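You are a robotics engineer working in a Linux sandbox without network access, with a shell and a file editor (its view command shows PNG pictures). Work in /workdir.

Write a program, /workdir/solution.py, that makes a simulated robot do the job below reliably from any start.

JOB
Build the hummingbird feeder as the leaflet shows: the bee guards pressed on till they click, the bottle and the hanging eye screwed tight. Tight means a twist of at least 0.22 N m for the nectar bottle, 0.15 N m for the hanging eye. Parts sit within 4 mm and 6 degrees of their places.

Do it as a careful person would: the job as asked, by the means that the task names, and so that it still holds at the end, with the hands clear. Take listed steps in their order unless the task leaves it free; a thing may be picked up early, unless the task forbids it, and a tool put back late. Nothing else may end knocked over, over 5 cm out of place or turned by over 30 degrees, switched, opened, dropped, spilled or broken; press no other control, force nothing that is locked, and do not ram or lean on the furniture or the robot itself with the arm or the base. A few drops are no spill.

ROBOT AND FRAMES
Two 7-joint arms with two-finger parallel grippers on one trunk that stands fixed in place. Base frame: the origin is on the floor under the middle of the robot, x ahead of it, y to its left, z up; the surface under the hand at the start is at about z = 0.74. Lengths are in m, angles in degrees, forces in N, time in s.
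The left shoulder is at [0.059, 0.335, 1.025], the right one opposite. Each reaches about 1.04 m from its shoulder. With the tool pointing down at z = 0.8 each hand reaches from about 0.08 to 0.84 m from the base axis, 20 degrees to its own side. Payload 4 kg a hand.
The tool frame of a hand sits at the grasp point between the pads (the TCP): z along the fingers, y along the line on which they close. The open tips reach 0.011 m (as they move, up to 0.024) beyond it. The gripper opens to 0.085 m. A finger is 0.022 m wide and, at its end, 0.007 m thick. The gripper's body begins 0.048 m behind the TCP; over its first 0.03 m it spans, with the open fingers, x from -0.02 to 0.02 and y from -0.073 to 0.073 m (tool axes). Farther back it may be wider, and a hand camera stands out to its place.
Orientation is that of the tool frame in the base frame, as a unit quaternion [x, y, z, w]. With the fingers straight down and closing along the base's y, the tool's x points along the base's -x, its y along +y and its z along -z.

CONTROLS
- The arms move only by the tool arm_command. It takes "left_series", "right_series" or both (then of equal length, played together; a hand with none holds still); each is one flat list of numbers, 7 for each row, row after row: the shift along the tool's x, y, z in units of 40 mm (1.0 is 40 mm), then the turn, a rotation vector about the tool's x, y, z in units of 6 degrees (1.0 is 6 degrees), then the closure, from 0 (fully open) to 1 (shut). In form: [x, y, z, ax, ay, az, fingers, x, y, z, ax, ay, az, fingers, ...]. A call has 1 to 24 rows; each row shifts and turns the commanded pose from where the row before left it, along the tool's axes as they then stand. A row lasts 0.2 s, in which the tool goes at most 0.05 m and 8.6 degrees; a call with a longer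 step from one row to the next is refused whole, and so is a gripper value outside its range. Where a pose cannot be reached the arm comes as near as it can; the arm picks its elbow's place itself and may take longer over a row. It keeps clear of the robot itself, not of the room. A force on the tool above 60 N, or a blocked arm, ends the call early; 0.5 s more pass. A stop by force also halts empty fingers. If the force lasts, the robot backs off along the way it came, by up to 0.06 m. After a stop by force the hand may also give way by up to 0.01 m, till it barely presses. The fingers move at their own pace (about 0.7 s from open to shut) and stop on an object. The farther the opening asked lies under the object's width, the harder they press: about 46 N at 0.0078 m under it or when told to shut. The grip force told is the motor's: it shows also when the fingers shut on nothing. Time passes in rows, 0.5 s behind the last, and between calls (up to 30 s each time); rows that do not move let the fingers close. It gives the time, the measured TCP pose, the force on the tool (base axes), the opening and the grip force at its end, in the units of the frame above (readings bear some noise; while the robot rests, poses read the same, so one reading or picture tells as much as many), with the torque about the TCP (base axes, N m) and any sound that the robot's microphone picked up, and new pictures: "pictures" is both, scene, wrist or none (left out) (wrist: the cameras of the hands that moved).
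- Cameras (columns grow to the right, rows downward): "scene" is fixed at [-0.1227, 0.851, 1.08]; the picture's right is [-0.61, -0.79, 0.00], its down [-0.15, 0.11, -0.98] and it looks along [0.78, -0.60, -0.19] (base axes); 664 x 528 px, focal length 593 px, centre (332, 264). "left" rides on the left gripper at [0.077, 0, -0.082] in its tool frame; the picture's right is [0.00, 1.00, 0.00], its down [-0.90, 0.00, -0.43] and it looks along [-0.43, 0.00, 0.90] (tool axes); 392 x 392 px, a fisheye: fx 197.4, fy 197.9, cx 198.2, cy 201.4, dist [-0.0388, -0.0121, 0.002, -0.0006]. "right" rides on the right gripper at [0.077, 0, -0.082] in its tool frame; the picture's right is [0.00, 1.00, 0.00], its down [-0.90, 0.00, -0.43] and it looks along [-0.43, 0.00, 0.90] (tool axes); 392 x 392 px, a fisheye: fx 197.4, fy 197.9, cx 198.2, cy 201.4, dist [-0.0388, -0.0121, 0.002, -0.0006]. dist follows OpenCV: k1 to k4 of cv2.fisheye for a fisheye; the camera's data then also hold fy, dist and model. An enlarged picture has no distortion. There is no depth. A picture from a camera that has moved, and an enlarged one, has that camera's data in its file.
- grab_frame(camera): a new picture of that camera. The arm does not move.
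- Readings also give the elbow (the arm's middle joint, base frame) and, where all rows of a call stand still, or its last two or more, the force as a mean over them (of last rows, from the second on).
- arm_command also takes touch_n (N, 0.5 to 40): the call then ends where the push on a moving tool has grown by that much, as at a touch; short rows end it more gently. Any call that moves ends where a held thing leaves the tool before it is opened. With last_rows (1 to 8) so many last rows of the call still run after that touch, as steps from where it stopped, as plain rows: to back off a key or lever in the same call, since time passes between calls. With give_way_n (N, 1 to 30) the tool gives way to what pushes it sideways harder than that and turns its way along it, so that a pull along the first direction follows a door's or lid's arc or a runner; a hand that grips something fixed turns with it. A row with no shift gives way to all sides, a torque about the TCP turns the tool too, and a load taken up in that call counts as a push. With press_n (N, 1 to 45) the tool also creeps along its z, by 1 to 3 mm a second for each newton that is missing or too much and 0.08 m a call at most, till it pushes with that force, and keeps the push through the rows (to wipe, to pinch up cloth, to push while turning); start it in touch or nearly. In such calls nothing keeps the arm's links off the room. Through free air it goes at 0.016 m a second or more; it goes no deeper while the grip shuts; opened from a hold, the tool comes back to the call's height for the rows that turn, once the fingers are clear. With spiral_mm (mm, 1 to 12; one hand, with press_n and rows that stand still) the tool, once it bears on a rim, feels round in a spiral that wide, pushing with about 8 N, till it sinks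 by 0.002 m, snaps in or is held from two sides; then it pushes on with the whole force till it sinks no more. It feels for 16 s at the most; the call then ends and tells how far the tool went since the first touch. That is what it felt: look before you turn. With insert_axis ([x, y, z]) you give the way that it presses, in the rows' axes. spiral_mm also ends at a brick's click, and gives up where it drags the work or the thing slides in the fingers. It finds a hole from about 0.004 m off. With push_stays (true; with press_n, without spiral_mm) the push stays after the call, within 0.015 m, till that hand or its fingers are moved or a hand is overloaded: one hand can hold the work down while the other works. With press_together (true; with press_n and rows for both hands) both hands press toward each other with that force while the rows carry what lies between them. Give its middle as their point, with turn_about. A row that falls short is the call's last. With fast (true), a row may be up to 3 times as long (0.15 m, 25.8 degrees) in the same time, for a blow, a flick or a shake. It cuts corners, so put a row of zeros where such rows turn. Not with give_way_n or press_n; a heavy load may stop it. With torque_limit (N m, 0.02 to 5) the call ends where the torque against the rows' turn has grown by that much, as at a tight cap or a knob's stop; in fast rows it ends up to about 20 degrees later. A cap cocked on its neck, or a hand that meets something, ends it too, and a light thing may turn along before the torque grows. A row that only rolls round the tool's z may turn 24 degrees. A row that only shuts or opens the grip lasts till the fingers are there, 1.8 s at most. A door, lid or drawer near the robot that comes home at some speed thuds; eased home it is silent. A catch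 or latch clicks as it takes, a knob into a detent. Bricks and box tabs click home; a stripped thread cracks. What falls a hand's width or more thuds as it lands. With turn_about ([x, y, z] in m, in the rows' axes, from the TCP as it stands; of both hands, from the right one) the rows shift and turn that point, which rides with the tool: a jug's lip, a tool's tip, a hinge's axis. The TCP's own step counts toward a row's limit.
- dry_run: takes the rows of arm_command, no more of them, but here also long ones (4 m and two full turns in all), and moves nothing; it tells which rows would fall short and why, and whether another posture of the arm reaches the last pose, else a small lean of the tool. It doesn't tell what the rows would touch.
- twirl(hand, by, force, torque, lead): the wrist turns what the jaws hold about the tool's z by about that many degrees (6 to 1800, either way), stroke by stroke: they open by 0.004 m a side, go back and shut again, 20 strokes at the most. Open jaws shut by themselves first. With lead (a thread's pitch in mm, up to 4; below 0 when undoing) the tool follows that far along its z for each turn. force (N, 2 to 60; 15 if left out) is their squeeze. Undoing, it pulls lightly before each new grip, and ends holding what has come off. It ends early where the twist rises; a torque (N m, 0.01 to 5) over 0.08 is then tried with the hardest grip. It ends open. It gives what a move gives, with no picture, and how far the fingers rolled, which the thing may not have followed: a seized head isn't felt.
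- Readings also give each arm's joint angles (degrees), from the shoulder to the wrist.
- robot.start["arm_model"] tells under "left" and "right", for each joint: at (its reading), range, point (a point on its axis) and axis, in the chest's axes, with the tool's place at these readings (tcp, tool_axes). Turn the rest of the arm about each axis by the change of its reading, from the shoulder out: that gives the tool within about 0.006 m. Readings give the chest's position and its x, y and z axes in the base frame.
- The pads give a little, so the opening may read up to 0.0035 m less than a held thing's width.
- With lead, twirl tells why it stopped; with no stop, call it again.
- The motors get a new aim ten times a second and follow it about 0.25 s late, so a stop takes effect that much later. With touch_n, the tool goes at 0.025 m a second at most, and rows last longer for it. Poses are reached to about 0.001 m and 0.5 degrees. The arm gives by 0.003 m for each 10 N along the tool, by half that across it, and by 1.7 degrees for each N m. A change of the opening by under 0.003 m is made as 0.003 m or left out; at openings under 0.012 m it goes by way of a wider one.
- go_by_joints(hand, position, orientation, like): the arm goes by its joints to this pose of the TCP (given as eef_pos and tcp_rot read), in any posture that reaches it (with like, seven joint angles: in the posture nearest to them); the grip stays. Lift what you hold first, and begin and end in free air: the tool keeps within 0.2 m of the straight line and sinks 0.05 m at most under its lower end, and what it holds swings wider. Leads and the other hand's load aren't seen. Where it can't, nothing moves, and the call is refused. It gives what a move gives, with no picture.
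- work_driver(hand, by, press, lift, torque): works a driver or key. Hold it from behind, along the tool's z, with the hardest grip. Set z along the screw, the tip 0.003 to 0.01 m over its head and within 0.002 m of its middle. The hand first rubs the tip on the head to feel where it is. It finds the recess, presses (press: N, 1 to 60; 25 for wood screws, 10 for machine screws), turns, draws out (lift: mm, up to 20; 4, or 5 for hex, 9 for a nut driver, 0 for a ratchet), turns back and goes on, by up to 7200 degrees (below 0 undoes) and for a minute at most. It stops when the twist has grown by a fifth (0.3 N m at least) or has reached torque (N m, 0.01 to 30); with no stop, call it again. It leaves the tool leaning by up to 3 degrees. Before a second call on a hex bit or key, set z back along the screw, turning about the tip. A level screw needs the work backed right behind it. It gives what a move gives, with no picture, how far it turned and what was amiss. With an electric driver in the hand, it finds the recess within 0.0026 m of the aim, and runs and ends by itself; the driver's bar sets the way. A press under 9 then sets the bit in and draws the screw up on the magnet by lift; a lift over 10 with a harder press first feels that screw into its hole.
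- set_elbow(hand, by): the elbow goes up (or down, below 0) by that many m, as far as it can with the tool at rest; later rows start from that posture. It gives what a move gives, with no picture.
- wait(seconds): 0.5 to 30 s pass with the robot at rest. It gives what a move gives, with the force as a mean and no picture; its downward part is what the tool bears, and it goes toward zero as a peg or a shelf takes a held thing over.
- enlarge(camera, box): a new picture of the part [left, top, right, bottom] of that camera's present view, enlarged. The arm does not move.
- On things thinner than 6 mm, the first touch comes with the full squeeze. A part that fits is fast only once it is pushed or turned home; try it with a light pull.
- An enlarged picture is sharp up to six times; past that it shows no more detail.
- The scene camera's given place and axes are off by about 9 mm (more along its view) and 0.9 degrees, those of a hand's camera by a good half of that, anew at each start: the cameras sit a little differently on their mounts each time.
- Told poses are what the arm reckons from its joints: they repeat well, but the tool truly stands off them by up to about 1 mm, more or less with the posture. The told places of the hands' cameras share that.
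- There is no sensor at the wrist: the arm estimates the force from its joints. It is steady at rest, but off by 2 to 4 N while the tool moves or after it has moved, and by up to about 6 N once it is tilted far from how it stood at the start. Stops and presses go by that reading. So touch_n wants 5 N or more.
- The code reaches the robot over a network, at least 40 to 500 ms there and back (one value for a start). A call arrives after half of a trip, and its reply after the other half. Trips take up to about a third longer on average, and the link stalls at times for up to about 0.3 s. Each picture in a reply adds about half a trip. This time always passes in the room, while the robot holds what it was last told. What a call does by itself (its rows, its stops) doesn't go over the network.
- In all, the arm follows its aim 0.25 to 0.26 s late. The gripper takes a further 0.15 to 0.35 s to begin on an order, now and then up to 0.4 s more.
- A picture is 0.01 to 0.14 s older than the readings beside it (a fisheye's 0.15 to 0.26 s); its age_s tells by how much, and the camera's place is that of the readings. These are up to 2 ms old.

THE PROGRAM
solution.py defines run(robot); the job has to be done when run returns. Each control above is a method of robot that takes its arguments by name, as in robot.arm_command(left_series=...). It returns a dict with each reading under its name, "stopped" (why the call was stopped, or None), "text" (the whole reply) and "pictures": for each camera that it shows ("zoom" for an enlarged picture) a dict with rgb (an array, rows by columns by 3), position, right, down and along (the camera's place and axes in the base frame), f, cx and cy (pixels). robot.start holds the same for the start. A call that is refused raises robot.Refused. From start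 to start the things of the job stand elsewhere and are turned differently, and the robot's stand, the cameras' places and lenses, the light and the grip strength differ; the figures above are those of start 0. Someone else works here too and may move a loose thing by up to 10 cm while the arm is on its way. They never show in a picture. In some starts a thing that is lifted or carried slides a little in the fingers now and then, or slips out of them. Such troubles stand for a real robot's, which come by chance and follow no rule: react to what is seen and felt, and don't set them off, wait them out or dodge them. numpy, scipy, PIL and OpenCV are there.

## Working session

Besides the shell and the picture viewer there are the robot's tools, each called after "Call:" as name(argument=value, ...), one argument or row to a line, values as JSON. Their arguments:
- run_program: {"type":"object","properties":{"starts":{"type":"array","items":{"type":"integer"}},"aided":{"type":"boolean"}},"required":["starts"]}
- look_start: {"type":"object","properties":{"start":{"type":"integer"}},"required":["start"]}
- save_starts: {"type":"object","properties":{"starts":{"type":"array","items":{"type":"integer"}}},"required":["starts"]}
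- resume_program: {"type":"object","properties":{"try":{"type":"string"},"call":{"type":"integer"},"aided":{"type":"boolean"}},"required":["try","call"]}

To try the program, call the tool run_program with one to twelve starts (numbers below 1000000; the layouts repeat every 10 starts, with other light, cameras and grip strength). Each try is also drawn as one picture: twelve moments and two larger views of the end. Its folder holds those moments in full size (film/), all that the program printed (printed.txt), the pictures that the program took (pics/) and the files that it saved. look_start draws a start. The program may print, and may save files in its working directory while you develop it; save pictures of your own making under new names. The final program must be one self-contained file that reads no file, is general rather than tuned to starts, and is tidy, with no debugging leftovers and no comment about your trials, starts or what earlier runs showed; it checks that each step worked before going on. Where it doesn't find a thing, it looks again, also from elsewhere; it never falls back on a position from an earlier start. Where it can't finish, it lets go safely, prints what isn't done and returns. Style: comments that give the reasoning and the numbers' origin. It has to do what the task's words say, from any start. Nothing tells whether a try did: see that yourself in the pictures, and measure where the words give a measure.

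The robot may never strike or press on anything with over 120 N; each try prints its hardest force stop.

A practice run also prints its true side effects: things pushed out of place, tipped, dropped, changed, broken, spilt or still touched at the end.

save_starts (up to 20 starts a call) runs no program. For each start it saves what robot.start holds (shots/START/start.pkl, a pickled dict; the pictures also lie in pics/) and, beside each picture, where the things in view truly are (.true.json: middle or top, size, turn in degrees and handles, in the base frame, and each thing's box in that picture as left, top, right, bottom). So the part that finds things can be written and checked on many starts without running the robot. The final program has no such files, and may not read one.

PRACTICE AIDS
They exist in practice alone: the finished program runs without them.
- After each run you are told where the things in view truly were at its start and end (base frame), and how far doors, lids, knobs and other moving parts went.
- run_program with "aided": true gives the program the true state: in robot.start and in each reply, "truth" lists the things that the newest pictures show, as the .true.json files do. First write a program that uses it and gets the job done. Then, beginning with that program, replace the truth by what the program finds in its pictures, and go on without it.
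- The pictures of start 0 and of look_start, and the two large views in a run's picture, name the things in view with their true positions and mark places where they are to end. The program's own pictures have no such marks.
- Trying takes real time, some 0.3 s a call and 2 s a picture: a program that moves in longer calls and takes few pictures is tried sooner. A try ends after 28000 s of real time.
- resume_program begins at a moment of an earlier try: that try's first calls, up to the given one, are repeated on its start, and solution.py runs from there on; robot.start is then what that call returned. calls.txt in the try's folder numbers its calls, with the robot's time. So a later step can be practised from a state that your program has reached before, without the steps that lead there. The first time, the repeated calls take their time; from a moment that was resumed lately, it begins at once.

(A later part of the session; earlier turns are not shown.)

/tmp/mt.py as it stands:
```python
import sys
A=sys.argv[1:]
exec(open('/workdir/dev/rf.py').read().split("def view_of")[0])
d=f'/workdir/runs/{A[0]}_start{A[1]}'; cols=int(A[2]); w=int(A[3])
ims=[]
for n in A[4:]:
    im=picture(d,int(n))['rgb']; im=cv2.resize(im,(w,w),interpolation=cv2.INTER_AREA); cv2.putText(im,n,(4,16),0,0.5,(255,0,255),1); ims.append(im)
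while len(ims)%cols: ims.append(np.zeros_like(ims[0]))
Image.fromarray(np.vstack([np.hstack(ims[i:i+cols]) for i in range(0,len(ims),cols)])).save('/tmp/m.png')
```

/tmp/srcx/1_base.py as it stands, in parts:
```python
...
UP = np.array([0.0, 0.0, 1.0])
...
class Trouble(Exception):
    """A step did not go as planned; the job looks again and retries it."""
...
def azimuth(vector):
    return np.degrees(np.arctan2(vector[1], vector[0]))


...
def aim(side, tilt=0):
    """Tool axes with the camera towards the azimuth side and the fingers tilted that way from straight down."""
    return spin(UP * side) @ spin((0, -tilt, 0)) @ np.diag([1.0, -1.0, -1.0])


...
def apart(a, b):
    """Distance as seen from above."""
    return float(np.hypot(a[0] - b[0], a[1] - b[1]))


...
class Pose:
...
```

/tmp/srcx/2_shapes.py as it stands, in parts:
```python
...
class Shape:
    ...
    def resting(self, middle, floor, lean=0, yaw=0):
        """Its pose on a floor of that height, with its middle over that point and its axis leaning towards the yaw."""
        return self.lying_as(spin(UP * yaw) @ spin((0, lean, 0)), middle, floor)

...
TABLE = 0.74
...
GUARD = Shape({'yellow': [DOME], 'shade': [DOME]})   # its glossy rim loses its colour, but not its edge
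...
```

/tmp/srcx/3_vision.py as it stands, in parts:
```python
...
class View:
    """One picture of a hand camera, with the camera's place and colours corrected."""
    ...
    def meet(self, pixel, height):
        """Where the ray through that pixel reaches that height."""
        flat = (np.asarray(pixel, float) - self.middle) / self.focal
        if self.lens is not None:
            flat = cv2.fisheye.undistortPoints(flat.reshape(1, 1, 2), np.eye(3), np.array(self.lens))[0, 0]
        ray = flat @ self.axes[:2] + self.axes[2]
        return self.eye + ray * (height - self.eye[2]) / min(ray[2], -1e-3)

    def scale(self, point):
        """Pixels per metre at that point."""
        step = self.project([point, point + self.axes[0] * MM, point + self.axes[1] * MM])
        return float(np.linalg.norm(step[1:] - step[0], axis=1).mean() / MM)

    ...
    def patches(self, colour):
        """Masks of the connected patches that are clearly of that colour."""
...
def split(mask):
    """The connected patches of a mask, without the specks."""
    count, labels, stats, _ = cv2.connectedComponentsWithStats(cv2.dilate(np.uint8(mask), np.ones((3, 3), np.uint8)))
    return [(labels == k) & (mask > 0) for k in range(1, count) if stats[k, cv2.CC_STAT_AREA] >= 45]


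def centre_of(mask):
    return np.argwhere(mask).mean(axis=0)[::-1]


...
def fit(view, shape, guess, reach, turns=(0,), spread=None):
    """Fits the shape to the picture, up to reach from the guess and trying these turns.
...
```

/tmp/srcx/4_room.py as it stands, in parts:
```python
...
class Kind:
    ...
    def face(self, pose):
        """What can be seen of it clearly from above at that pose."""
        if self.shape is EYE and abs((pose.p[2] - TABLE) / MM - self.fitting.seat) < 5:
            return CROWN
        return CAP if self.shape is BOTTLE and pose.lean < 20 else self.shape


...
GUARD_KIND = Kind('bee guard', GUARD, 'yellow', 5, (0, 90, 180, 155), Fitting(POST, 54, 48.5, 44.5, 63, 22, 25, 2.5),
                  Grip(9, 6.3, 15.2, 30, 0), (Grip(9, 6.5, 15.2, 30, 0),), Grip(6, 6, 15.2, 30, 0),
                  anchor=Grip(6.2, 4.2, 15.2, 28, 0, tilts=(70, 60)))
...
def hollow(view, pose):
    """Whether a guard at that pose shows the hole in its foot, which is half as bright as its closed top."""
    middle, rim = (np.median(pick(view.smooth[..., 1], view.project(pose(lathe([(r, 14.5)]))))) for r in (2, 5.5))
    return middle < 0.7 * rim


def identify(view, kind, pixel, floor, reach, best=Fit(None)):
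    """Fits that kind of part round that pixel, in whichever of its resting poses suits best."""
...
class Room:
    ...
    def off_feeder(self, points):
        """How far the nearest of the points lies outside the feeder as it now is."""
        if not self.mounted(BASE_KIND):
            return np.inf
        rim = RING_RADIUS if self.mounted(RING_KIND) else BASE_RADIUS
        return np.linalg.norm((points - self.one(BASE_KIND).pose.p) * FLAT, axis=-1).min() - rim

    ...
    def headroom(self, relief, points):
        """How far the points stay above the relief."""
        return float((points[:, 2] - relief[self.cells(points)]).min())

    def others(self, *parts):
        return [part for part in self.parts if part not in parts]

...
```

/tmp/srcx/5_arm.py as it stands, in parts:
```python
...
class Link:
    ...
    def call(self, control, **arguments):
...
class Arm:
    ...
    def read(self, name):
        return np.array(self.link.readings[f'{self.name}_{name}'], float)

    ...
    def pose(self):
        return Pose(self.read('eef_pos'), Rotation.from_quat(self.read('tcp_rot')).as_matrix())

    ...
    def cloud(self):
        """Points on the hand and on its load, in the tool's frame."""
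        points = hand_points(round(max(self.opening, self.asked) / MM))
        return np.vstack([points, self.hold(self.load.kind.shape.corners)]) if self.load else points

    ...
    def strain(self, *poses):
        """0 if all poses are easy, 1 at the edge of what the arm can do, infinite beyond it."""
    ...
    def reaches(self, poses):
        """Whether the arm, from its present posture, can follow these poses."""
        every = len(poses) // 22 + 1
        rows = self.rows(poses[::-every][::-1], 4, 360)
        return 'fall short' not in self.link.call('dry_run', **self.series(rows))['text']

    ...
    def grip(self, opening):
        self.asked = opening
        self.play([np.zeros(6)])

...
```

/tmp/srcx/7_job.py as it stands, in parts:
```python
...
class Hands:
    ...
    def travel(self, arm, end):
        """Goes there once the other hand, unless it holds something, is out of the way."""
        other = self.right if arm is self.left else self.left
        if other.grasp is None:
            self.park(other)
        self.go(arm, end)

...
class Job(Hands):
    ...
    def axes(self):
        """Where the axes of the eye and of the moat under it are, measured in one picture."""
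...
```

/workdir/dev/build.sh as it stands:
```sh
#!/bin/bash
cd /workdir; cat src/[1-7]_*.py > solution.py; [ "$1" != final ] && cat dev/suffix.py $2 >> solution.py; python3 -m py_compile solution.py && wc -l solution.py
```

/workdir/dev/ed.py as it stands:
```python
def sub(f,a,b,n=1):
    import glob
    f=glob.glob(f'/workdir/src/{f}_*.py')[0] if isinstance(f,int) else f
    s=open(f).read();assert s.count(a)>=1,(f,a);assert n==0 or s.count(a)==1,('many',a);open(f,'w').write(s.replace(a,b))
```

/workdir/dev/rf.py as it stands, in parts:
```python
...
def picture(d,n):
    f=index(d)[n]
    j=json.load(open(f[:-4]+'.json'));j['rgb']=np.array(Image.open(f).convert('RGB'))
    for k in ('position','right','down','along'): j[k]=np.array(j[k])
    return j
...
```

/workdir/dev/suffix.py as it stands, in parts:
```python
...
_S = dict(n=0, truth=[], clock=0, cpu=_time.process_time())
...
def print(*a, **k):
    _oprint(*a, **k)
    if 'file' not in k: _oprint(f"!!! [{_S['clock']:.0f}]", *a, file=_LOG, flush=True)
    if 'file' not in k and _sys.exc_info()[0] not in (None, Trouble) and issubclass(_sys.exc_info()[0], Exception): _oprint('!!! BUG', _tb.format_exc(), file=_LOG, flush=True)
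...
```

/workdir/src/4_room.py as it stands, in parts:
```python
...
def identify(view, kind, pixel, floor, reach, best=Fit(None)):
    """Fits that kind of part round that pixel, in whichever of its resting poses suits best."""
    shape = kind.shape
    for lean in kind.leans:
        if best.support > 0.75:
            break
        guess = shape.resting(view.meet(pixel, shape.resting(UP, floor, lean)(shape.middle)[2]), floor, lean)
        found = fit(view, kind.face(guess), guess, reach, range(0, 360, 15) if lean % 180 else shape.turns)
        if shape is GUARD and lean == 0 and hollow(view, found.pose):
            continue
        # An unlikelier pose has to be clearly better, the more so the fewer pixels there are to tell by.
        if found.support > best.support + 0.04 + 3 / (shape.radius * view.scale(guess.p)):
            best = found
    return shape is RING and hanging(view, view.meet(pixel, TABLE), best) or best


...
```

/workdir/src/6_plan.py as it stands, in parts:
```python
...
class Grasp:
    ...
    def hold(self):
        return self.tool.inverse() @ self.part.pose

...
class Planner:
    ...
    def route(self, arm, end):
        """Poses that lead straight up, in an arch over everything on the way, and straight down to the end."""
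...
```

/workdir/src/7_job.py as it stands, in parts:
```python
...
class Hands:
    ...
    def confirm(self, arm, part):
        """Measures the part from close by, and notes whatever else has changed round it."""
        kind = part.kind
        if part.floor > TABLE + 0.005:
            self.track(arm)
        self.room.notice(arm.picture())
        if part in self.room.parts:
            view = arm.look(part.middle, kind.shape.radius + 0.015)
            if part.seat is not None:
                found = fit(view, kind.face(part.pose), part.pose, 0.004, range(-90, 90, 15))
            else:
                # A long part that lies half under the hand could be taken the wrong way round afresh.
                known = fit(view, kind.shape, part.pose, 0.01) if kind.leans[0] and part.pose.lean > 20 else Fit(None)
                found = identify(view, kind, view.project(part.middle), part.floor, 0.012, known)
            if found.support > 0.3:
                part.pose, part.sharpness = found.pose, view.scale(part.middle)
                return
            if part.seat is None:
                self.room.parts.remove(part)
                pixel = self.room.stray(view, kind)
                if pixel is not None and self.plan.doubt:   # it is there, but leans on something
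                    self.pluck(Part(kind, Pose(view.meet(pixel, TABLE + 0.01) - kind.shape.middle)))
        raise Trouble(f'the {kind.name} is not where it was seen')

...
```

```bash
cd /workdir; sed -n 125,300p src/3_vision.py
```

```text
def centre_of(mask):
    return np.argwhere(mask).mean(axis=0)[::-1]


def pick(image, pixels):
    """The image's values at the nearest pixels."""
    column = np.clip(np.rint(pixels[..., 0]).astype(int), 0, image.shape[1] - 1)
    row = np.clip(np.rint(pixels[..., 1]).astype(int), 0, image.shape[0] - 1)
    return image[row, column]


@dataclass
class Contour:
    colour: str
    points: np.ndarray     # in the part's frame
    pixels: np.ndarray
    normals: np.ndarray    # in the picture, pointing out of the part

    def __getitem__(self, keep):
        return Contour(self.colour, self.points[keep], self.pixels[keep], self.normals[keep])


def outline(view, shape, pose, spacing=4.0):
    """The visible silhouette of each colour of the shape, and its creases, as points about so many pixels apart."""
    groups = [(colour, solids, True) for colour, solids in shape.solids.items()]
    if shape.creases:
        groups.append(('shade', [lathe([(r, z)], (x, y), 32) for x, y, z, r in shape.creases], False))
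    contours = []
    for colour, solids, merge in groups:
        ends = []
        for solid in solids:
            order = cv2.convexHull(view.project(pose(solid)).astype(np.float32), returnPoints=False)[:, 0]
            ends.append(np.stack([solid[order], solid[np.roll(order, -1)]], axis=1))
        ends = np.concatenate(ends)
        sides = np.diff(view.project(pose(ends)), axis=1)[:, 0]
        length = np.clip(np.linalg.norm(sides, axis=1), 1e-6, 500)
        run = np.cumsum(length)
        along = np.arange(spacing / 2, run[-1], spacing)
        side = np.searchsorted(run, along)
        share = ((run[side] - along) / length[side])[:, None]
        points = ends[side, 0] * share + ends[side, 1] * (1 - share)
        normals = sides[side, ::-1] * [1, -1] / length[side, None]
        contour = Contour(colour, points, view.project(pose(points)), normals)
        keep = view.sees(contour.pixels)
        if merge and len(solids) > 1:
            keep &= pick(view.paint(solids, pose), contour.pixels + 1.6 * normals) == 0
        if keep.any():
            contours.append(contour[keep])
    return contours


def drop(view, contour, pixels, gap):
    """How clearly the contour's colour ends at these pixels, from 0 to 1; a crease counts either way round."""
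    tint, step = view.tint(contour.colour), gap * contour.normals[:, None]
    change = pick(tint, pixels - step) - pick(tint, pixels + step)
    return np.clip(np.abs(change) if contour.colour == 'shade' else change, 0, 1)


def slide(view, contours, reach):
    """The shift in the picture, up to so many pixels, at which the contours fit best, and how well."""
    every = max(1, sum(len(c.pixels) for c in contours) // 150)
    thin = [c[::every] for c in contours]
    shift = np.zeros(2)
    while True:   # from coarse to fine
        gap = max(1.2, reach / 10)
        steps = np.arange(-int(reach / gap), int(reach / gap) + 1) * gap
        shifts = np.stack(np.meshgrid(steps, steps), axis=-1).reshape(-1, 2)
        score = np.concatenate([drop(view, c, c.pixels[:, None] + shift + shifts, max(gap, 1.5)) for c in thin]).mean(0)
        best = np.argmax(score - 0.02 * np.linalg.norm(shifts, axis=1) / max(reach, 1))
        shift, reach = shift + shifts[best], 2 * gap
        if gap < 1.6:
            return shift, score[best]


def find_edges(view, contour, reach):
    """For each contour point: how far along its normal the nearest clear edge lies, and how clear it is."""
    steps = np.arange(-np.ceil(reach) - 2, np.ceil(reach) + 3)
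    where = (contour.pixels[:, None] + steps[:, None] * contour.normals[:, None]).astype(np.float32)
    profile = cv2.remap(view.tint(contour.colour), where[..., 0], where[..., 1], cv2.INTER_LINEAR,
                        borderMode=cv2.BORDER_REPLICATE)
    fall, steps = profile[:, :-2] - profile[:, 2:], steps[1:-1]
    if contour.colour == 'shade':
        fall = np.abs(fall)
    peak = (fall[:, 1:-1] >= fall[:, :-2]) & (fall[:, 1:-1] >= fall[:, 2:])
    merit = peak * np.sqrt(np.maximum(fall[:, 1:-1], 0)) * np.exp(-0.5 * (steps[1:-1] / reach) ** 2)
    best = 1 + np.argmax(merit, axis=1)
    left, top, right = (fall[np.arange(len(fall)), best + k] for k in (-1, 0, 1))
    offset = steps[best] + np.clip(0.5 * (right - left) / np.maximum(2 * top - left - right, 1e-3), -1, 1)
    return offset, ramp(top, 0.12, 0.45) * (top >= np.maximum(left, right))


@dataclass
class Edges:
    """Edges found in one view, with the points of the shape that they belong to."""
    view: View
    points: np.ndarray
    pixels: np.ndarray
    normals: np.ndarray
    weight: np.ndarray

    def miss(self, pose):
        """Pixels by which each edge lies outside the shape at that pose."""
        return np.sum((self.pixels - self.view.project(pose(self.points))) * self.normals, axis=1)


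def gather(view, contours, found):
    """Joins the contours with the (offset, weight) found for each."""
    return Edges(view, np.concatenate([c.points for c in contours]),
                 np.concatenate([c.pixels + offset[:, None] * c.normals for c, (offset, _) in zip(contours, found)]),
                 np.concatenate([c.normals for c in contours]), np.concatenate([weight for _, weight in found]))


def settle(miss, weight, spread, start, tolerance):
    """Robust least squares: the values near zero, within their spreads, for which miss(values) is least.

    Neighbouring edge points err together, so all of them count as 25 readings good to half a pixel.
    """
    values, free = np.array(start, float), np.flatnonzero(spread)
    base = miss(values)
    slopes = np.stack([(miss(values + 0.01 * spread * (np.arange(len(spread)) == k)) - base) / 0.01
                       for k in free], axis=1)
    change = np.zeros(len(free))
    for round_ in range(5):
        left = base + slopes @ change
        trust = weight / (1 + (left / (tolerance * (3 if round_ < 2 else 1))) ** 2) ** 2 * 100 / len(weight)
        change = np.linalg.solve(slopes.T @ (slopes * trust[:, None]) + np.eye(len(free)),
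                                 -slopes.T @ (base * trust) - values[free] / spread[free])
    values[free] += change * spread[free]
    return values


@dataclass
class Fit:
    pose: Pose
    support: float = 0.0   # share of the visible outline on which an edge was found
    seen: int = 0          # points of the outline that are in view
    edges: Edges = None


def fit(view, shape, guess, reach, turns=(0,), spread=None):
    """Fits the shape to the picture, up to reach from the guess and trying these turns.

    spread tells how freely it may shift and turn (base axes). By default it keeps its height and lean.
    """
    if spread is None:
        spread = [0.02, 0.02, 0, 0, 0, 15 if shape.period or guess.lean > 20 else 0]
    spread = np.append(spread, 0.7)   # last: pixels by which blur fattens the whole outline
    scale = view.scale(guess(shape.middle))
    tried = []
    for turn in turns:
        pose = guess.turned((guess.axis if shape is RING else UP) * turn, guess(shape.middle))
        contours = outline(view, shape, pose, 6.0)
        if contours:
            shift, score = slide(view, contours, reach * scale)
            if len(turns) > 1:   # the true turn may lie between two that are tried, so its far ends get some leeway
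                size = np.ptp(np.vstack([c.pixels for c in contours]), axis=0).max()
                gap = max(np.radians(turns[1] - turns[0]) / 4 * size, 1.5)
                score += np.concatenate([drop(view, c, c.pixels[:, None] + shift, gap) for c in contours]).mean()
            tried.append((shift, score, pose, contours))
    if not tried:
        return Fit(guess)
    shift, _, start, contours = max(tried, key=lambda entry: entry[1])
    edges = gather(view, contours, [(c.normals @ shift, np.ones(len(c.pixels))) for c in contours])
    values = np.zeros(7)
    # A part that may turn can be off by some degrees yet, which moves its far ends most.
    first = 2.5 + (0.07 * np.ptp(edges.pixels, axis=0).max() / 2 if spread[3:6].any() else 0)
    for search in (None, first, (first + 2) / 2, 2.0):
        if search:
            contours = outline(view, shape, start.nudged(values))
            if not contours:
                return Fit(guess)
            edges = gather(view, contours, [find_edges(view, c, search) for c in contours])
        values = settle(lambda v: edges.miss(start.nudged(v)) - v[6], edges.weight, spread, values,
                        search / 2 if search else 100)
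```

```bash
cd /workdir; export OMP_NUM_THREADS=1 OPENBLAS_NUM_THREADS=1; cat > /tmp/idt.py <<'EOF'
import sys
A=sys.argv[1:]
exec(open('/workdir/dev/rf.py').read().split("def view_of")[0])
def V(d,n):
    p=picture(d,n)
    v=View(p,Pose(np.array([0,0,3.0])),0.085,np.zeros(6),1); v.hidden=np.zeros(v.size[::-1],np.uint8)
    g=View.WOOD/np.median(v.smooth.reshape(-1,3),axis=0); g=g/g.mean()
    v=View(p,Pose(np.array([0,0,3.0])),0.085,np.zeros(6),g); v.hidden=np.zeros(v.size[::-1],np.uint8)
    return v
for a in A[1:]:
    s,n=a.split(':'); v=V(f'/workdir/runs/{A[0]}_start{s}',int(n))
    patch=max(v.patches('yellow'),key=np.sum); pixel=centre_of(patch); shape=GUARD; out=[]
    for lean in GUARD_KIND.leans:
        guess = shape.resting(v.meet(pixel, shape.resting(UP, TABLE, lean)(shape.middle)[2]), TABLE, lean)
        f = fit(v, shape, guess, 0.012, range(0, 360, 15) if lean % 180 else shape.turns)
        out.append(f'{lean}: {f.support:.2f}' + (f' az {azimuth(f.pose.axis):.0f}' if lean%180 else ''))
    b=identify(v,GUARD_KIND,pixel,TABLE,0.012)
    print(a,f'view {np.degrees(np.arccos(-v.axes[2][2])):.0f} deg az {azimuth(v.axes[2]):.0f} scale {v.scale(v.meet(pixel,0.75)):.0f}',' | '.join(out),'->',round(b.pose.lean))
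EOF
python3 /tmp/idt.py 039 205:385 205:391 205:397 205:403 205:435 205:441 205:534 208:375 208:381 208:387 208:393 208:410 208:445 208:532 208:555 208:559 208:608 208:612 208:616 208:620; python3 /tmp/mt.py 039 208 6 175 375 381 387 445 532 550 555 559 608 612 616 620
```

```text
205:385 view 2 deg az -58 scale 7064 0: 0.53 | 90: 0.84 az -27 | 180: 0.59 | 155: 0.67 az 150 -> 90
205:391 view 56 deg az 152 scale 7452 0: 0.87 | 90: 0.87 az -28 | 180: 0.82 | 155: 0.71 az 153 -> 0
205:397 view 2 deg az -8 scale 7063 0: 0.54 | 90: 0.82 az -28 | 180: 0.52 | 155: 0.71 az 153 -> 90
205:403 view 56 deg az 152 scale 7456 0: 0.85 | 90: 0.87 az -28 | 180: 0.82 | 155: 0.66 az 157 -> 0
205:435 view 2 deg az -42 scale 7091 0: 0.48 | 90: 0.76 az -28 | 180: 0.60 | 155: 0.70 az 149 -> 90
205:441 view 56 deg az 152 scale 7456 0: 0.90 | 90: 0.88 az -28 | 180: 0.81 | 155: 0.68 az 153 -> 0
205:534 view 10 deg az -32 scale 6829 0: 0.48 | 90: 0.81 az -28 | 180: 0.55 | 155: 0.61 az -126 -> 90
208:375 view 3 deg az -28 scale 7109 0: 0.74 | 90: 0.88 az -8 | 180: 0.79 | 155: 0.76 az 168 -> 90
208:381 view 56 deg az 172 scale 6794 0: 0.53 | 90: 0.54 az 179 | 180: 0.54 | 155: 0.54 az 146 -> 0
208:387 view 2 deg az -41 scale 7086 0: 0.70 | 90: 0.85 az -8 | 180: 0.76 | 155: 0.74 az 167 -> 90
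208:393 view 55 deg az 172 scale 6868 0: 0.58 | 90: 0.40 az 178 | 180: 0.56 | 155: 0.59 az 152 -> 0
208:410 view 55 deg az 172 scale 6932 0: 0.52 | 90: 0.47 az 178 | 180: 0.55 | 155: 0.56 az 139 -> 0
208:445 view 3 deg az -14 scale 7104 0: 0.69 | 90: 0.89 az -8 | 180: 0.77 | 155: 0.74 az 172 -> 90
208:532 view 31 deg az -100 scale 6839 0: 0.65 | 90: 0.84 az 79 | 180: 0.73 | 155: 0.70 az -100 -> 90
208:555 view 3 deg az 21 scale 7142 0: 0.92 | 90: 0.65 az 134 | 180: 0.77 | 155: 0.66 az -138 -> 180
208:559 view 31 deg az -32 scale 6642 0: 0.93 | 90: 0.63 az -88 | 180: 0.76 | 155: 0.85 az -42 -> 180
208:608 view 3 deg az -15 scale 7110 0: 0.74 | 90: 0.75 az -26 | 180: 0.70 | 155: 0.72 az -128 -> 0
208:612 view 55 deg az -115 scale 8003 0: 0.63 | 90: 0.59 az -119 | 180: 0.53 | 155: 0.63 az -113 -> 0
208:616 view 3 deg az -15 scale 7129 0: 0.74 | 90: 0.84 az 65 | 180: 0.72 | 155: 0.74 az -127 -> 90
208:620 view 20 deg az -115 scale 6868 0: 0.65 | 90: 0.80 az 65 | 180: 0.66 | 155: 0.67 az -120 -> 90
```

View /tmp/m.png

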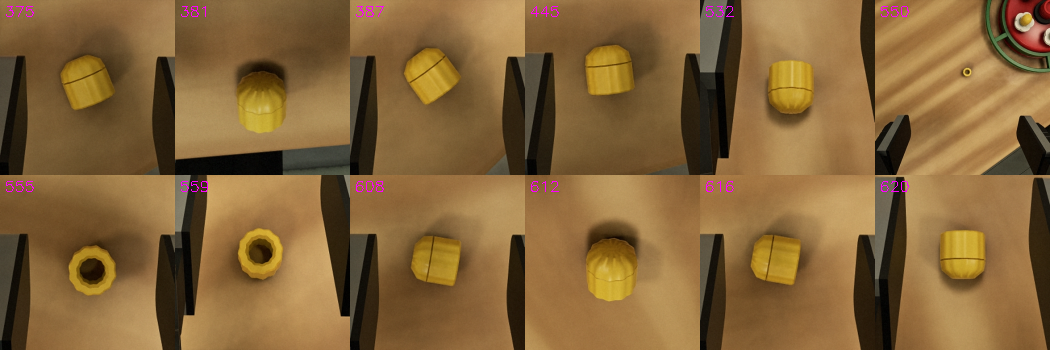

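```bash
cd /workdir; ls dev; cat dev/chaos2.py | head -60; sed -n 300,327p src/3_vision.py
```

```text
b_gas.py
b_res.py
b_res2.py
b_tq.py
b_unw.py
build.sh
calmock.py
chaos.py
chaos2.py
chaos3.py
core0.py
cover.py
data.py
ed.py
exp1.py
exp2.py
exp3.py
exp4.py
exp5.py
exp6.py
exp7.py
explib.py
explib2.py
explib3.py
fk.py
gas.py
lg.py
lg.sh
lg2.py
mk.sh
mkres.py
mock.py
mounts2.pkl
mounts3.pkl
mq.sh
ms.sh
probe1.py
probe2.py
rf.py
ringyaw.py
shapefit.py
slips.py
st.py
stats.py
suffix.py
t_bias.py
t_bot.py
t_cal.py
t_cal2.py
t_det.py
t_det2.py
t_fallen.py
t_fl.py
t_map.py
t_neck.py
t_plan.py
t_post.py
t_post2.py
t_ring.py
t_sh.py
t_sh2.py
t_state.py
t_yaw.py
tight.py
tight2.py
tr.sh
vt.py
yaws.py

# ---- dev only: drops the ring and the bottle at chosen distances from the feeder, and stops early
import zlib as _z
_CH = dict(rng=None, count={})
_WHERE = {'perch ring': [(0.08, 0.16), (0.02, 0.08)], 'nectar bottle': [(0.11, 0.17), (0.085, 0.13)]}
_ogo = Hands.go
def _go(self, arm, end):
    if _CH['rng'] is None:
        _CH['rng'] = np.random.default_rng(_z.crc32(self.link.robot.start['pictures']['left']['rgb'].tobytes()))
    rng, part = _CH['rng'], arm.load
    if part and part.seat is None and 'line_up' in _chain() and part.kind.name in _WHERE:
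        name = part.kind.name; n = _CH['count'].get(name, 0)
        way = self.plan.route(arm, end) if n < len(_WHERE[name]) and apart(arm.goal.p, end.p) > 0.05 else None
        if way and arm.reaches(way):
            _CH['count'][name] = n + 1
            rows = arm.rows(way, 0.016 if 'bottle' in name else 0.048); r = rng.uniform(*_WHERE[name][n])
            pose, k = arm.goal, len(rows) - 1
            for i, row in enumerate(rows):
                pose = pose @ Pose(row[:3], spin(row[3:]))
                if i > 1 and apart(pose(arm.hold.p), self.base.pose.p) < r:
                    k = max(2, i - 2); break
            units = [0.04] * 3 + [6] * 3
            shut, wide = 1 - arm.asked / arm.FULL_OPENING, max(0, 1 - (arm.opening + 0.012) / arm.FULL_OPENING)
            rows = rows[:k + 3] + [np.zeros(6)] * 2
            flat = [[round(float(x), 6) for x in (*(row / units), shut if i < k else wide)] for i, row in enumerate(rows)]
            cut = max(0, len(flat) - 24)
            for some in filter(None, (flat[:cut], flat[cut:])):
                self.link.call('arm_command', **{f'{arm.name}_series': sum(some, [])})
            for row in rows: arm.goal = arm.goal @ Pose(row[:3], spin(row[3:]))
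            arm.asked = (1 - wide) * arm.FULL_OPENING
            self.link.call('wait', seconds=1.5)
            self.link.call('grab_frame', camera='scene')
            T = [t for t in _S['truth'] if t['name'].endswith(name)]
            raise Trouble(f"CHAOS {k}/{len(rows)} " + '; '.join(f"{t['centre']} tilt {t['tilt']} r={apart(t['centre'], self.base.pose.p):.3f}" for t in T))
    return _ogo(self, arm, end)
_go.__name__ = 'go'
Hands.go = _go
Job.PATIENCE = 8
class _Stop(Exception): pass
def _stop(self, part): raise _Stop
def fit_flower(self): return self.fit_bottle()
Job.fit_flower, Job.run_down = fit_flower, _stop
_orun2 = run
def run(robot):
    try: _orun2(robot)
    except _Stop: print('STOP: bottle is on')
                        search / 2 if search else 100)
    pose = start.nudged(values)
    close = np.abs(edges.miss(pose) - values[6]) < max(1.2, 0.35 * MM * scale)
    return Fit(pose, float(np.mean(close * edges.weight)), len(close), edges)


def fit_askew(view, place):
    """Fits the perch ring near that place at any lean. Its rim runs round the largest green patch there."""
    patches = [patch for patch in view.patches('green') if apart(view.meet(centre_of(patch), TABLE), place) < 0.12]
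    if not patches:
        return Fit(None)
    pixels = cv2.convexHull(cv2.findNonZero(np.uint8(max(patches, key=np.sum))))[:, 0]
    rim = np.array([view.meet(pixel, TABLE + 0.02) for pixel in pixels])
    rays, spread, fits = rim - view.eye, np.array([0.03, 0.03, 0.03, 30, 30, 0]), []
    for side in range(0, 360, 90):   # a circle looks the same at two leans, so it starts from several
        start, values = Pose((rim.min(axis=0) + rim.max(axis=0)) / 2, spin(level(side) * 20)), np.zeros(6)

        def miss(values):
            pose = start.nudged(values)
            hits = view.eye + rays * ((pose.p - view.eye) @ pose.axis / (rays @ pose.axis))[:, None]
            return (np.linalg.norm(hits - pose.p, axis=1) - RING_RADIUS) / MM

        for tolerance in (100, 30, 10, 3, 1, 1):
            values = settle(miss, np.ones(len(rays)), spread, values, tolerance)
        guess = start.nudged(values) @ Pose(-UP * 0.0093)   # the rim lies that high over its foot
        if guess.lean < 60 and 0 < guess.p[2] - TABLE + 0.005 < 0.12:
            fits.append(fit(view, RING, guess, 0.004, RING.turns, [0.005, 0.005, 0.005, 4, 4, 10]))
    return max(fits, key=lambda found: found.support, default=Fit(None))
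```

```bash
cd /workdir; export OMP_NUM_THREADS=1 OPENBLAS_NUM_THREADS=1; cat > /tmp/idq.py <<'EOF'
import sys
A=sys.argv[1:]
exec(open('/tmp/idt.py').read().split("for a in A[1:]")[0].split("A=sys.argv[1:]")[1])
for a in A[1:]:
    s,n=a.split(':'); v=V(f'/workdir/runs/{A[0]}_start{s}',int(n))
    patch=max(v.patches('yellow'),key=np.sum); pixel=centre_of(patch); shape=GUARD; out=[]
    for lean,turns in [(0,(0,))]+[(90,range(q,q+90,15)) for q in range(0,360,90)]:
        guess = shape.resting(v.meet(pixel, shape.resting(UP, TABLE, lean)(shape.middle)[2]), TABLE, lean)
        f = fit(v, shape, guess, 0.012, turns)
        out.append(f'{lean}: {f.support:.2f}' + (f' az {azimuth(f.pose.axis):4.0f}' if lean%180 else ''))
    print(a,f'view {np.degrees(np.arccos(-v.axes[2][2])):2.0f}',' | '.join(out))
EOF
python3 /tmp/idq.py 039 205:385 205:397 205:435 205:534 208:375 208:387 208:445 208:532 208:608 208:616 208:620 208:458 208:480 208:501 208:633 208:659 208:673 205:356 205:555 205:568; cat dev/chaos.py | head -50
```

```text
205:385 view  2 0: 0.53 | 90: 0.50 az   65 | 90: 0.61 az  151 | 90: 0.71 az -119 | 90: 0.84 az  -27
205:397 view  2 0: 0.54 | 90: 0.66 az   64 | 90: 0.58 az  160 | 90: 0.53 az -120 | 90: 0.82 az  -28
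205:435 view  2 0: 0.48 | 90: 0.53 az   68 | 90: 0.62 az  152 | 90: 0.57 az -120 | 90: 0.76 az  -28
205:534 view 10 0: 0.48 | 90: 0.72 az   64 | 90: 0.58 az  161 | 90: 0.73 az -119 | 90: 0.81 az  -28
208:375 view  3 0: 0.74 | 90: 0.88 az   -8 | 90: 0.81 az   84 | 90: 0.81 az -100 | 90: 0.88 az   -9
208:387 view  2 0: 0.70 | 90: 0.85 az   -8 | 90: 0.83 az   84 | 90: 0.80 az -100 | 90: 0.84 az   -8
208:445 view  3 0: 0.69 | 90: 0.88 az   -8 | 90: 0.82 az   85 | 90: 0.85 az -100 | 90: 0.89 az   -8
208:532 view 31 0: 0.65 | 90: 0.84 az   79 | 90: 0.81 az   80 | 90: 0.69 az -105 | 90: 0.68 az  -98
208:608 view  3 0: 0.74 | 90: 0.83 az   65 | 90: 0.73 az  155 | 90: 0.69 az -119 | 90: 0.75 az  -26
208:616 view  3 0: 0.74 | 90: 0.84 az   65 | 90: 0.74 az  156 | 90: 0.69 az -118 | 90: 0.74 az  -26
208:620 view 20 0: 0.65 | 90: 0.80 az   65 | 90: 0.73 az  156 | 90: 0.67 az -118 | 90: 0.80 az  -26
208:458 view 10 0: 0.92 | 90: 0.54 az   75 | 90: 0.54 az  121 | 90: 0.55 az -160 | 90: 0.53 az  -91
208:480 view 11 0: 0.91 | 90: 0.47 az   75 | 90: 0.56 az  105 | 90: 0.52 az -135 | 90: 0.53 az  -47
208:501 view 11 0: 0.93 | 90: 0.61 az   59 | 90: 0.59 az  110 | 90: 0.61 az -168 | 90: 0.53 az  -75
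208:633 view  3 0: 0.90 | 90: 0.58 az   75 | 90: 0.61 az  132 | 90: 0.60 az -106 | 90: 0.57 az  -91
208:659 view  3 0: 0.86 | 90: 0.67 az   62 | 90: 0.72 az  122 | 90: 0.68 az  179 | 90: 0.64 az  -90
208:673 view  2 0: 0.92 | 90: 0.61 az   46 | 90: 0.65 az  135 | 90: 0.63 az -163 | 90: 0.59 az  -44
205:356 view 20 0: 0.74 | 90: 0.60 az   12 | 90: 0.63 az  163 | 90: 0.62 az -117 | 90: 0.60 az  -60
205:555 view 19 0: 0.50 | 90: 0.63 az    8 | 90: 0.77 az   99 | 90: 0.56 az -169 | 90: 0.56 az  -80
205:568 view  2 0: 0.98 | 90: 0.55 az   -0 | 90: 0.67 az  150 | 90: 0.66 az -120 | 90: 0.64 az  -91

# ---- dev only: lets go of a carried part on the way, to exercise the recovery
import zlib as _z
_CH = dict(rng=None, count={})
_PDROP = {'perch ring': 0.55, 'gasket': 0.25, 'flower': 0.08, 'bee guard': 0.1, 'nectar bottle': 0.4, 'ant moat': 0.2, 'hanging eye': 0.45}
_ogo = Hands.go
def _go(self, arm, end):
    if _CH['rng'] is None:
        _CH['rng'] = np.random.default_rng(_z.crc32(self.link.robot.start['pictures']['left']['rgb'].tobytes()))
    rng, part = _CH['rng'], arm.load
    if part and part.seat is None and apart(arm.goal.p, end.p) > 0.06 and 'recover' not in _chain():
        name = part.kind.name
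        if _CH['count'].get(name, 0) < (2 if part.kind.count > 1 else 1) and rng.random() < _PDROP[name]:
            way = self.plan.route(arm, end)
            if arm.reaches(way):
                _CH['count'][name] = _CH['count'].get(name, 0) + 1
                rows = arm.rows(way, 0.016 if 'bottle' in name else 0.048); k = int(rng.integers(1, len(rows)))
                units = [0.04] * 3 + [6] * 3
                shut, wide = 1 - arm.asked / arm.FULL_OPENING, max(0, 1 - (arm.opening + 0.008) / arm.FULL_OPENING)
                rows = rows[:k + 3] + [np.zeros(6)] * 2
                flat = [[round(float(x), 6) for x in (*(row / units), shut if i < k else wide)] for i, row in enumerate(rows)]
                cut = max(0, len(flat) - 24)
                for some in filter(None, (flat[:cut], flat[cut:])):
                    self.link.call('arm_command', **{f'{arm.name}_series': sum(some, [])})
                for row in rows: arm.goal = arm.goal @ Pose(row[:3], spin(row[3:]))
                arm.asked = (1 - wide) * arm.FULL_OPENING
                self.link.call('wait', seconds=1.5)
                before = [t['centre'] for t in _S['truth']]
                self.link.call('grab_frame', camera='scene')
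                T = [t for t in _S['truth'] if t['name'].endswith(name)]
                T = sorted(T, key=lambda t: apart(t['centre'], arm.pose.p))[:2]
                raise Trouble(f"CHAOS {k}/{len(arm.rows(way))} hand {apart(arm.pose.p, self.base.pose.p):.3f} from base; " + '; '.join(f"{t['centre']} tilt {t['tilt']} r={apart(t['centre'], self.base.pose.p):.3f}" for t in T))
    return _ogo(self, arm, end)
_go.__name__ = 'go'
Hands.go = _go
Job.PATIENCE = 7
```

```bash
cd /workdir/dev; cat > /tmp/e5.py <<'EOF'
from ed import sub
sub(4, """        if best.support > 0.75:
            break
""", """        if best.support > 0.8:
            break
""")
sub(4, """        if shape is GUARD and lean == 0 and hollow(view, found.pose):
            continue
""", """        if shape is GUARD and lean == 0 and hollow(view, found.pose):
            continue
        if shape is GUARD and lean == 90:   # on its side its outline is nearly square, so each quarter turn is tried
            found = max((fit(view, shape, found.pose, 0.002, [turn]) for turn in range(0, 360, 90)),
                        key=lambda quarter: quarter.support)
""")
sub(7, """                found = fit(view, kind.face(part.pose), part.pose, 0.004, range(-90, 90, 15))
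            else:
""", """                found = fit(view, kind.face(part.pose), part.pose, 0.004, range(-90, 90, 15))
            elif part.pose.lean > 20 and view.axes[2, 2] > -0.75 and part.sharpness > 0.5 * view.scale(part.middle):
                # Seen from low down it can pass for a standing one, so a lean that was measured from close by is kept.
                found = fit(view, kind.shape, part.pose, 0.01)
            else:
""")
EOF
PYTHONPATH=. python3 /tmp/e5.py; cd ..; export OMP_NUM_THREADS=1 OPENBLAS_NUM_THREADS=1; python3 /tmp/idt.py 039 205:385 205:397 205:435 205:534 208:375 208:387 208:445 208:532 208:555 208:559 208:608 208:616 208:620 208:458 208:659 205:356 205:555 205:568 | sed 's/scale.*->/->/' | tr '\n' ';'
cat > dev/chaos4.py <<'EOF'

# ---- dev only: tips small parts out of the fingers over the table, to exercise the handling of lying parts
import zlib as _z
_CH = dict(rng=None, count={})
_N = {'bee guard': 6, 'flower': 2}
_oline = Job.line_up
def _line(self, grasp):
    arm, part = grasp.arm, grasp.part
    if _CH['rng'] is None:
        _CH['rng'] = np.random.default_rng(_z.crc32(self.link.robot.start['pictures']['left']['rgb'].tobytes()))
    rng, name = _CH['rng'], part.kind.name
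    if _CH['count'].get(name, 0) < _N.get(name, 0) and rng.random() < 0.6:
        _CH['count'][name] = _CH['count'].get(name, 0) + 1
        relief = self.room.relief(0.03, self.room.others(part))
        for _ in range(500):
            R = aim(rng.uniform(0, 360), rng.uniform(-45, -15))
            at = np.array([rng.uniform(0.52, 0.7), rng.uniform(-0.1, 0.5), TABLE + 0.035])
            tool = Pose(at - R @ arm.hold.p, R)
            if self.room.headroom(relief, tool(arm.cloud())) > 0.005 and self.room.off_feeder(at) > 0.05 and arm.strain(tool, tool + UP * 0.06) < 0.95 and arm.reaches(self.plan.route(arm, tool)):
                break
        self.travel(arm, tool)
        arm.grip(0.05)
        self.link.call('wait', seconds=2)
        self.link.call('grab_frame', camera='scene')
        T = sorted((t for t in _S['truth'] if t['name'].endswith(name)), key=lambda t: apart(t['centre'], arm.pose.p))[:1]
        raise Trouble('CHAOS ' + '; '.join(f"{t['centre']} tilt {t['tilt']}" for t in T))
    return _oline(self, grasp)
_line.__name__ = 'line_up'
Job.line_up = _line
_obuild = Job.recover
def recover(self):
    if 'CHAOS' in str(_sys.exc_info()[1]): self.plan.doubt = 1
    return _obuild(self)
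Job.recover = recover
Job.PATIENCE = 8
class _Stop(Exception): pass
def _stop(self): raise _Stop
Job.fit_bottle = _stop
_orun2 = run
def run(robot):
    try: _orun2(robot)
    except _Stop: print('STOP: guards are on')
EOF
dev/build.sh x dev/chaos4.py
```

```text
205:385 view 2 deg az -58 -> 90;205:397 view 2 deg az -8 -> 90;205:435 view 2 deg az -42 -> 90;205:534 view 10 deg az -32 -> 90;208:375 view 3 deg az -28 -> 90;208:387 view 2 deg az -41 -> 90;208:445 view 3 deg az -14 -> 90;208:532 view 31 deg az -100 -> 90;208:555 view 3 deg az 21 -> 180;208:559 view 31 deg az -32 -> 155;208:608 view 3 deg az -15 -> 0;208:616 view 3 deg az -15 -> 90;208:620 view 20 deg az -115 -> 90;208:458 view 10 deg az -62 -> 0;208:659 view 3 deg az 0 -> 0;205:356 view 20 deg az -94 -> 180;205:555 view 19 deg az -80 -> 90;205:568 view 2 deg az 45 -> 0;2573 solution.py
```

Call:
run_program(
  starts=[205,208,192,199],
  aided=true,
)

```text
start 205: the program ran to its end; ended at 1220 s after 888 calls; force stops 0; side effects: none; picture: runs/040_start205/film.png
truly, at the start (base frame, m): feeder base middle [0.686, 0.282, 0.767], turned -66.0 degrees; perch ring middle [0.702, 0.534, 0.747], turned -28.0 degrees; gasket middle [0.533, 0.35, 0.743], turned -172.0 degrees; feeder flower middle [0.537, 0.187, 0.747], turned -174.0 degrees; feeder flower middle [0.505, 0.28, 0.747], turned 6.0 degrees; feeder flower middle [0.569, -0.253, 0.747], turned -72.0 degrees; feeder flower middle [0.684, -0.283, 0.747], turned -26.0 degrees; feeder flower middle [0.574, 0.073, 0.747], turned -89.0 degrees; ant moat middle [0.543, -0.153, 0.75], turned 108.0 degrees; bee guard middle [0.798, 0.122, 0.747], turned 131.0 degrees; bee guard middle [0.601, -0.093, 0.747], turned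 39.0 degrees; bee guard middle [0.674, -0.015, 0.747], turned 41.0 degrees; bee guard middle [0.725, -0.126, 0.747], turned 147.0 degrees; bee guard middle [0.508, -0.299, 0.747], turned -51.0 degrees; nectar bottle middle [0.693, 0.093, 0.769], turned -33.0 degrees; hanging eye middle [0.831, -0.112, 0.748], turned 10.0 degrees
truly, at the end (base frame, m): feeder base middle [0.694, 0.282, 0.767], turned -63.0 degrees; perch ring middle [0.693, 0.28, 0.755], turned 9.0 degrees; gasket middle [0.693, 0.282, 0.773], turned -174.0 degrees; feeder flower middle [0.653, 0.261, 0.777], turned -64.0 degrees; feeder flower middle [0.662, 0.314, 0.777], turned -64.0 degrees; feeder flower middle [0.738, 0.275, 0.777], turned 8.0 degrees; feeder flower middle [0.715, 0.322, 0.777], turned 81.0 degrees; feeder flower middle [0.701, 0.236, 0.777], turned 81.0 degrees; ant moat middle [0.543, -0.153, 0.75], turned 108.0 degrees; bee guard middle [0.715, 0.323, 0.792], turned -179.0 degrees; bee guard middle [0.701, 0.236, 0.792], turned 40.0 degrees; bee guard middle [0.661, 0.314, 0.792], turned -40.0 degrees; bee guard middle [0.739, 0.275, 0.792], turned -148.0 degrees; bee guard middle [0.653, 0.261, 0.792], turned -76.0 degrees; nectar bottle middle [0.693, 0.093, 0.769], turned -33.0 degrees; hanging eye middle [0.831, -0.112, 0.748], turned 10.0 degrees
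flower: CHAOS [0.531, 0.154, 0.751] tilt 60
flower: CHAOS [0.592, 0.477, 0.751] tilt 60
flower: stopped in row 9 (left hand): the held thing left the tool; the commanded pose is now the measured one
bee guard: CHAOS [0.576, 0.116, 0.748] tilt 90
bee guard: CHAOS [0.57, -0.022, 0.748] tilt 89
bee guard: CHAOS [0.486, 0.023, 0.748] tilt 88
bee guard: CHAOS [0.611, 0.061, 0.748] tilt 90
bee guard: CHAOS [0.583, 0.33, 0.748] tilt 88
bee guard: stopped in row 4 (left hand): the held thing left the tool; the commanded pose is now the measured one
STOP: guards are on

start 208: the program ran to its end; ended at 1285 s after 948 calls; force stops 0; side effects: none; picture: runs/040_start208/film.png
truly, at the start (base frame, m): feeder base middle [0.714, 0.18, 0.767], turned -113.0 degrees; perch ring middle [0.716, 0.415, 0.747], turned -4.0 degrees; gasket middle [0.554, 0.389, 0.743], turned 96.0 degrees; feeder flower middle [0.762, -0.166, 0.747], turned 100.0 degrees; feeder flower middle [0.568, 0.052, 0.747], turned 164.0 degrees; feeder flower middle [0.541, 0.12, 0.747], turned 1.0 degrees; feeder flower middle [0.875, -0.25, 0.747], turned -42.0 degrees; feeder flower middle [0.653, -0.414, 0.747], turned -107.0 degrees; ant moat middle [0.583, -0.166, 0.75], turned 41.0 degrees; bee guard middle [0.717, -0.246, 0.747], turned -147.0 degrees; bee guard middle [0.637, -0.262, 0.747], turned 65.0 degrees; bee guard middle [0.814, -0.325, 0.747], turned 173.0 degrees; bee guard middle [0.505, -0.211, 0.747], turned 68.0 degrees; bee guard middle [0.559, -0.297, 0.747], turned 92.0 degrees; nectar bottle middle [0.751, -0.004, 0.769], turned -42.0 degrees; hanging eye middle [0.689, -0.167, 0.748], turned -79.0 degrees
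truly, at the end (base frame, m): feeder base middle [0.705, 0.173, 0.767], turned -114.0 degrees; perch ring middle [0.705, 0.173, 0.755], turned -41.0 degrees; gasket middle [0.704, 0.173, 0.773], turned 154.0 degrees; feeder flower middle [0.663, 0.191, 0.777], turned 102.0 degrees; feeder flower middle [0.75, 0.182, 0.777], turned -114.0 degrees; feeder flower middle [0.728, 0.134, 0.777], turned 175.0 degrees; feeder flower middle [0.71, 0.218, 0.777], turned -42.0 degrees; feeder flower middle [0.675, 0.138, 0.777], turned 30.0 degrees; ant moat middle [0.583, -0.166, 0.75], turned 41.0 degrees; bee guard middle [0.75, 0.183, 0.792], turned -134.0 degrees; bee guard middle [0.71, 0.219, 0.792], turned 154.0 degrees; bee guard middle [0.663, 0.192, 0.792], turned 79.0 degrees; bee guard middle [0.728, 0.133, 0.792], turned 153.0 degrees; bee guard middle [0.675, 0.139, 0.792], turned 149.0 degrees; nectar bottle middle [0.751, -0.004, 0.769], turned -42.0 degrees; hanging eye middle [0.689, -0.167, 0.748], turned -79.0 degrees
flower: CHAOS [0.509, 0.069, 0.747] tilt 180
flower: CHAOS [0.561, 0.424, 0.776] tilt 65
flower: the flower is not where it was seen
bee guard: CHAOS [0.541, 0.203, 0.748] tilt 180
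bee guard: CHAOS [0.584, 0.513, 0.748] tilt 90
bee guard: the bee guard is not where it was seen
bee guard: CHAOS [0.561, 0.276, 0.748] tilt 89
bee guard: CHAOS [0.59, 0.448, 0.747] tilt 0
bee guard: CHAOS [0.588, 0.251, 0.748] tilt 142
bee guard: CHAOS [0.581, 0.492, 0.748] tilt 180
bee guard: the bee guard is not where it was seen
bee guard: the feeder was in the way
bee guard: the bee guard is not where it was seen
bee guard: stopped in row 6 (left hand): the held thing left the tool; the commanded pose is now the measured one
STOP: guards are on

start 192: the program ran to its end; ended at 954 s after 715 calls; force stops 0; side effects: none; picture: runs/040_start192/film.png
truly, at the start (base frame, m): feeder base middle [0.749, 0.257, 0.767], turned 78.0 degrees; perch ring middle [0.663, 0.594, 0.747], turned -72.0 degrees; gasket middle [0.531, 0.283, 0.743], turned 111.0 degrees; feeder flower middle [0.618, -0.018, 0.747], turned -31.0 degrees; feeder flower middle [0.668, 0.135, 0.747], turned -19.0 degrees; feeder flower middle [0.54, -0.031, 0.747], turned -40.0 degrees; feeder flower middle [0.892, 0.005, 0.747], turned -42.0 degrees; feeder flower middle [0.672, -0.077, 0.747], turned 163.0 degrees; ant moat middle [0.73, -0.224, 0.75], turned -21.0 degrees; bee guard middle [0.503, 0.147, 0.747], turned 48.0 degrees; bee guard middle [0.541, 0.144, 0.747], turned -100.0 degrees; bee guard middle [0.726, -0.067, 0.747], turned -117.0 degrees; bee guard middle [0.792, 0.054, 0.747], turned 92.0 degrees; bee guard middle [0.583, -0.212, 0.747], turned -7.0 degrees; nectar bottle middle [0.607, 0.267, 0.769], turned -86.0 degrees; hanging eye middle [0.637, -0.259, 0.748], turned 25.0 degrees
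truly, at the end (base frame, m): feeder base middle [0.703, 0.264, 0.767], turned 79.0 degrees; perch ring middle [0.702, 0.265, 0.755], turned -64.0 degrees; gasket middle [0.702, 0.264, 0.773], turned 177.0 degrees; feeder flower middle [0.662, 0.244, 0.777], turned 7.0 degrees; feeder flower middle [0.672, 0.297, 0.777], turned -136.0 degrees; feeder flower middle [0.748, 0.255, 0.777], turned 8.0 degrees; feeder flower middle [0.708, 0.218, 0.777], turned -138.0 degrees; feeder flower middle [0.725, 0.304, 0.777], turned -65.0 degrees; ant moat middle [0.73, -0.224, 0.75], turned -21.0 degrees; bee guard middle [0.672, 0.297, 0.792], turned 29.0 degrees; bee guard middle [0.748, 0.255, 0.792], turned -114.0 degrees; bee guard middle [0.709, 0.218, 0.792], turned -79.0 degrees; bee guard middle [0.725, 0.304, 0.792], turned 81.0 degrees; bee guard middle [0.661, 0.244, 0.792], turned 143.0 degrees; nectar bottle middle [0.626, 0.425, 0.812], turned -80.0 degrees; hanging eye middle [0.637, -0.259, 0.748], turned 25.0 degrees
flower: CHAOS [0.543, 0.343, 0.747] tilt 180
flower: CHAOS [0.613, 0.095, 0.747] tilt 0
flower: the fingers missed the flower
flower: stopped in row 17 (left hand): the held thing left the tool; the commanded pose is now the measured one
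bee guard: CHAOS [0.611, 0.018, 0.748] tilt 90
bee guard: CHAOS [0.622, 0.096, 0.747] tilt 0
bee guard: CHAOS [0.613, -0.001, 0.748] tilt 88
bee guard: CHAOS [0.56, 0.191, 0.748] tilt 90
bee guard: CHAOS [0.611, -0.082, 0.747] tilt 0
STOP: guards are on

start 199: the program ran to its end; ended at 896 s after 587 calls; force stops 0; side effects: none; picture: runs/040_start199/film.png
truly, at the start (base frame, m): feeder base middle [0.69, 0.2, 0.767], turned -90.0 degrees; perch ring middle [0.743, 0.448, 0.747], turned 51.0 degrees; gasket middle [0.53, 0.447, 0.743], turned -104.0 degrees; feeder flower middle [0.522, 0.115, 0.747], turned -104.0 degrees; feeder flower middle [0.57, -0.306, 0.747], turned 89.0 degrees; feeder flower middle [0.848, -0.001, 0.747], turned -114.0 degrees; feeder flower middle [0.693, -0.205, 0.747], turned -10.0 degrees; feeder flower middle [0.566, -0.074, 0.747], turned 84.0 degrees; ant moat middle [0.528, 0.202, 0.75], turned 23.0 degrees; bee guard middle [0.663, -0.094, 0.747], turned 50.0 degrees; bee guard middle [0.826, 0.151, 0.747], turned -96.0 degrees; bee guard middle [0.589, 0.047, 0.747], turned 92.0 degrees; bee guard middle [0.566, 0.087, 0.747], turned -174.0 degrees; bee guard middle [0.576, 0.002, 0.747], turned -103.0 degrees; nectar bottle middle [0.726, 0.041, 0.769], turned 20.0 degrees; hanging eye middle [0.506, -0.038, 0.748], turned 137.0 degrees
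truly, at the end (base frame, m): feeder base middle [0.694, 0.199, 0.767], turned -89.0 degrees; perch ring middle [0.693, 0.197, 0.755], turned 54.0 degrees; gasket middle [0.693, 0.199, 0.773], turned 145.0 degrees; feeder flower middle [0.648, 0.199, 0.777], turned -90.0 degrees; feeder flower middle [0.681, 0.154, 0.777], turned -162.0 degrees; feeder flower middle [0.679, 0.242, 0.777], turned -162.0 degrees; feeder flower middle [0.732, 0.172, 0.777], turned -18.0 degrees; feeder flower middle [0.731, 0.226, 0.777], turned 126.0 degrees; ant moat middle [0.528, 0.202, 0.75], turned 23.0 degrees; bee guard middle [0.731, 0.172, 0.792], turned 14.0 degrees; bee guard middle [0.648, 0.198, 0.792], turned 156.0 degrees; bee guard middle [0.731, 0.226, 0.792], turned 72.0 degrees; bee guard middle [0.679, 0.242, 0.792], turned 82.0 degrees; bee guard middle [0.68, 0.155, 0.792], turned 124.0 degrees; nectar bottle middle [0.594, 0.635, 0.812], turned -60.0 degrees; hanging eye middle [0.506, -0.038, 0.748], turned 137.0 degrees
flower: CHAOS [0.67, 0.351, 0.747] tilt 0
flower: CHAOS [0.667, 0.418, 0.747] tilt 0
bee guard: CHAOS [0.548, -0.105, 0.748] tilt 90
bee guard: CHAOS [0.492, 0.289, 0.748] tilt 88
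bee guard: CHAOS [0.667, 0.012, 0.747] tilt 0
bee guard: CHAOS [0.59, 0.517, 0.748] tilt 88
bee guard: CHAOS [0.468, 0.333, 0.747] tilt 0
STOP: guards are on
```

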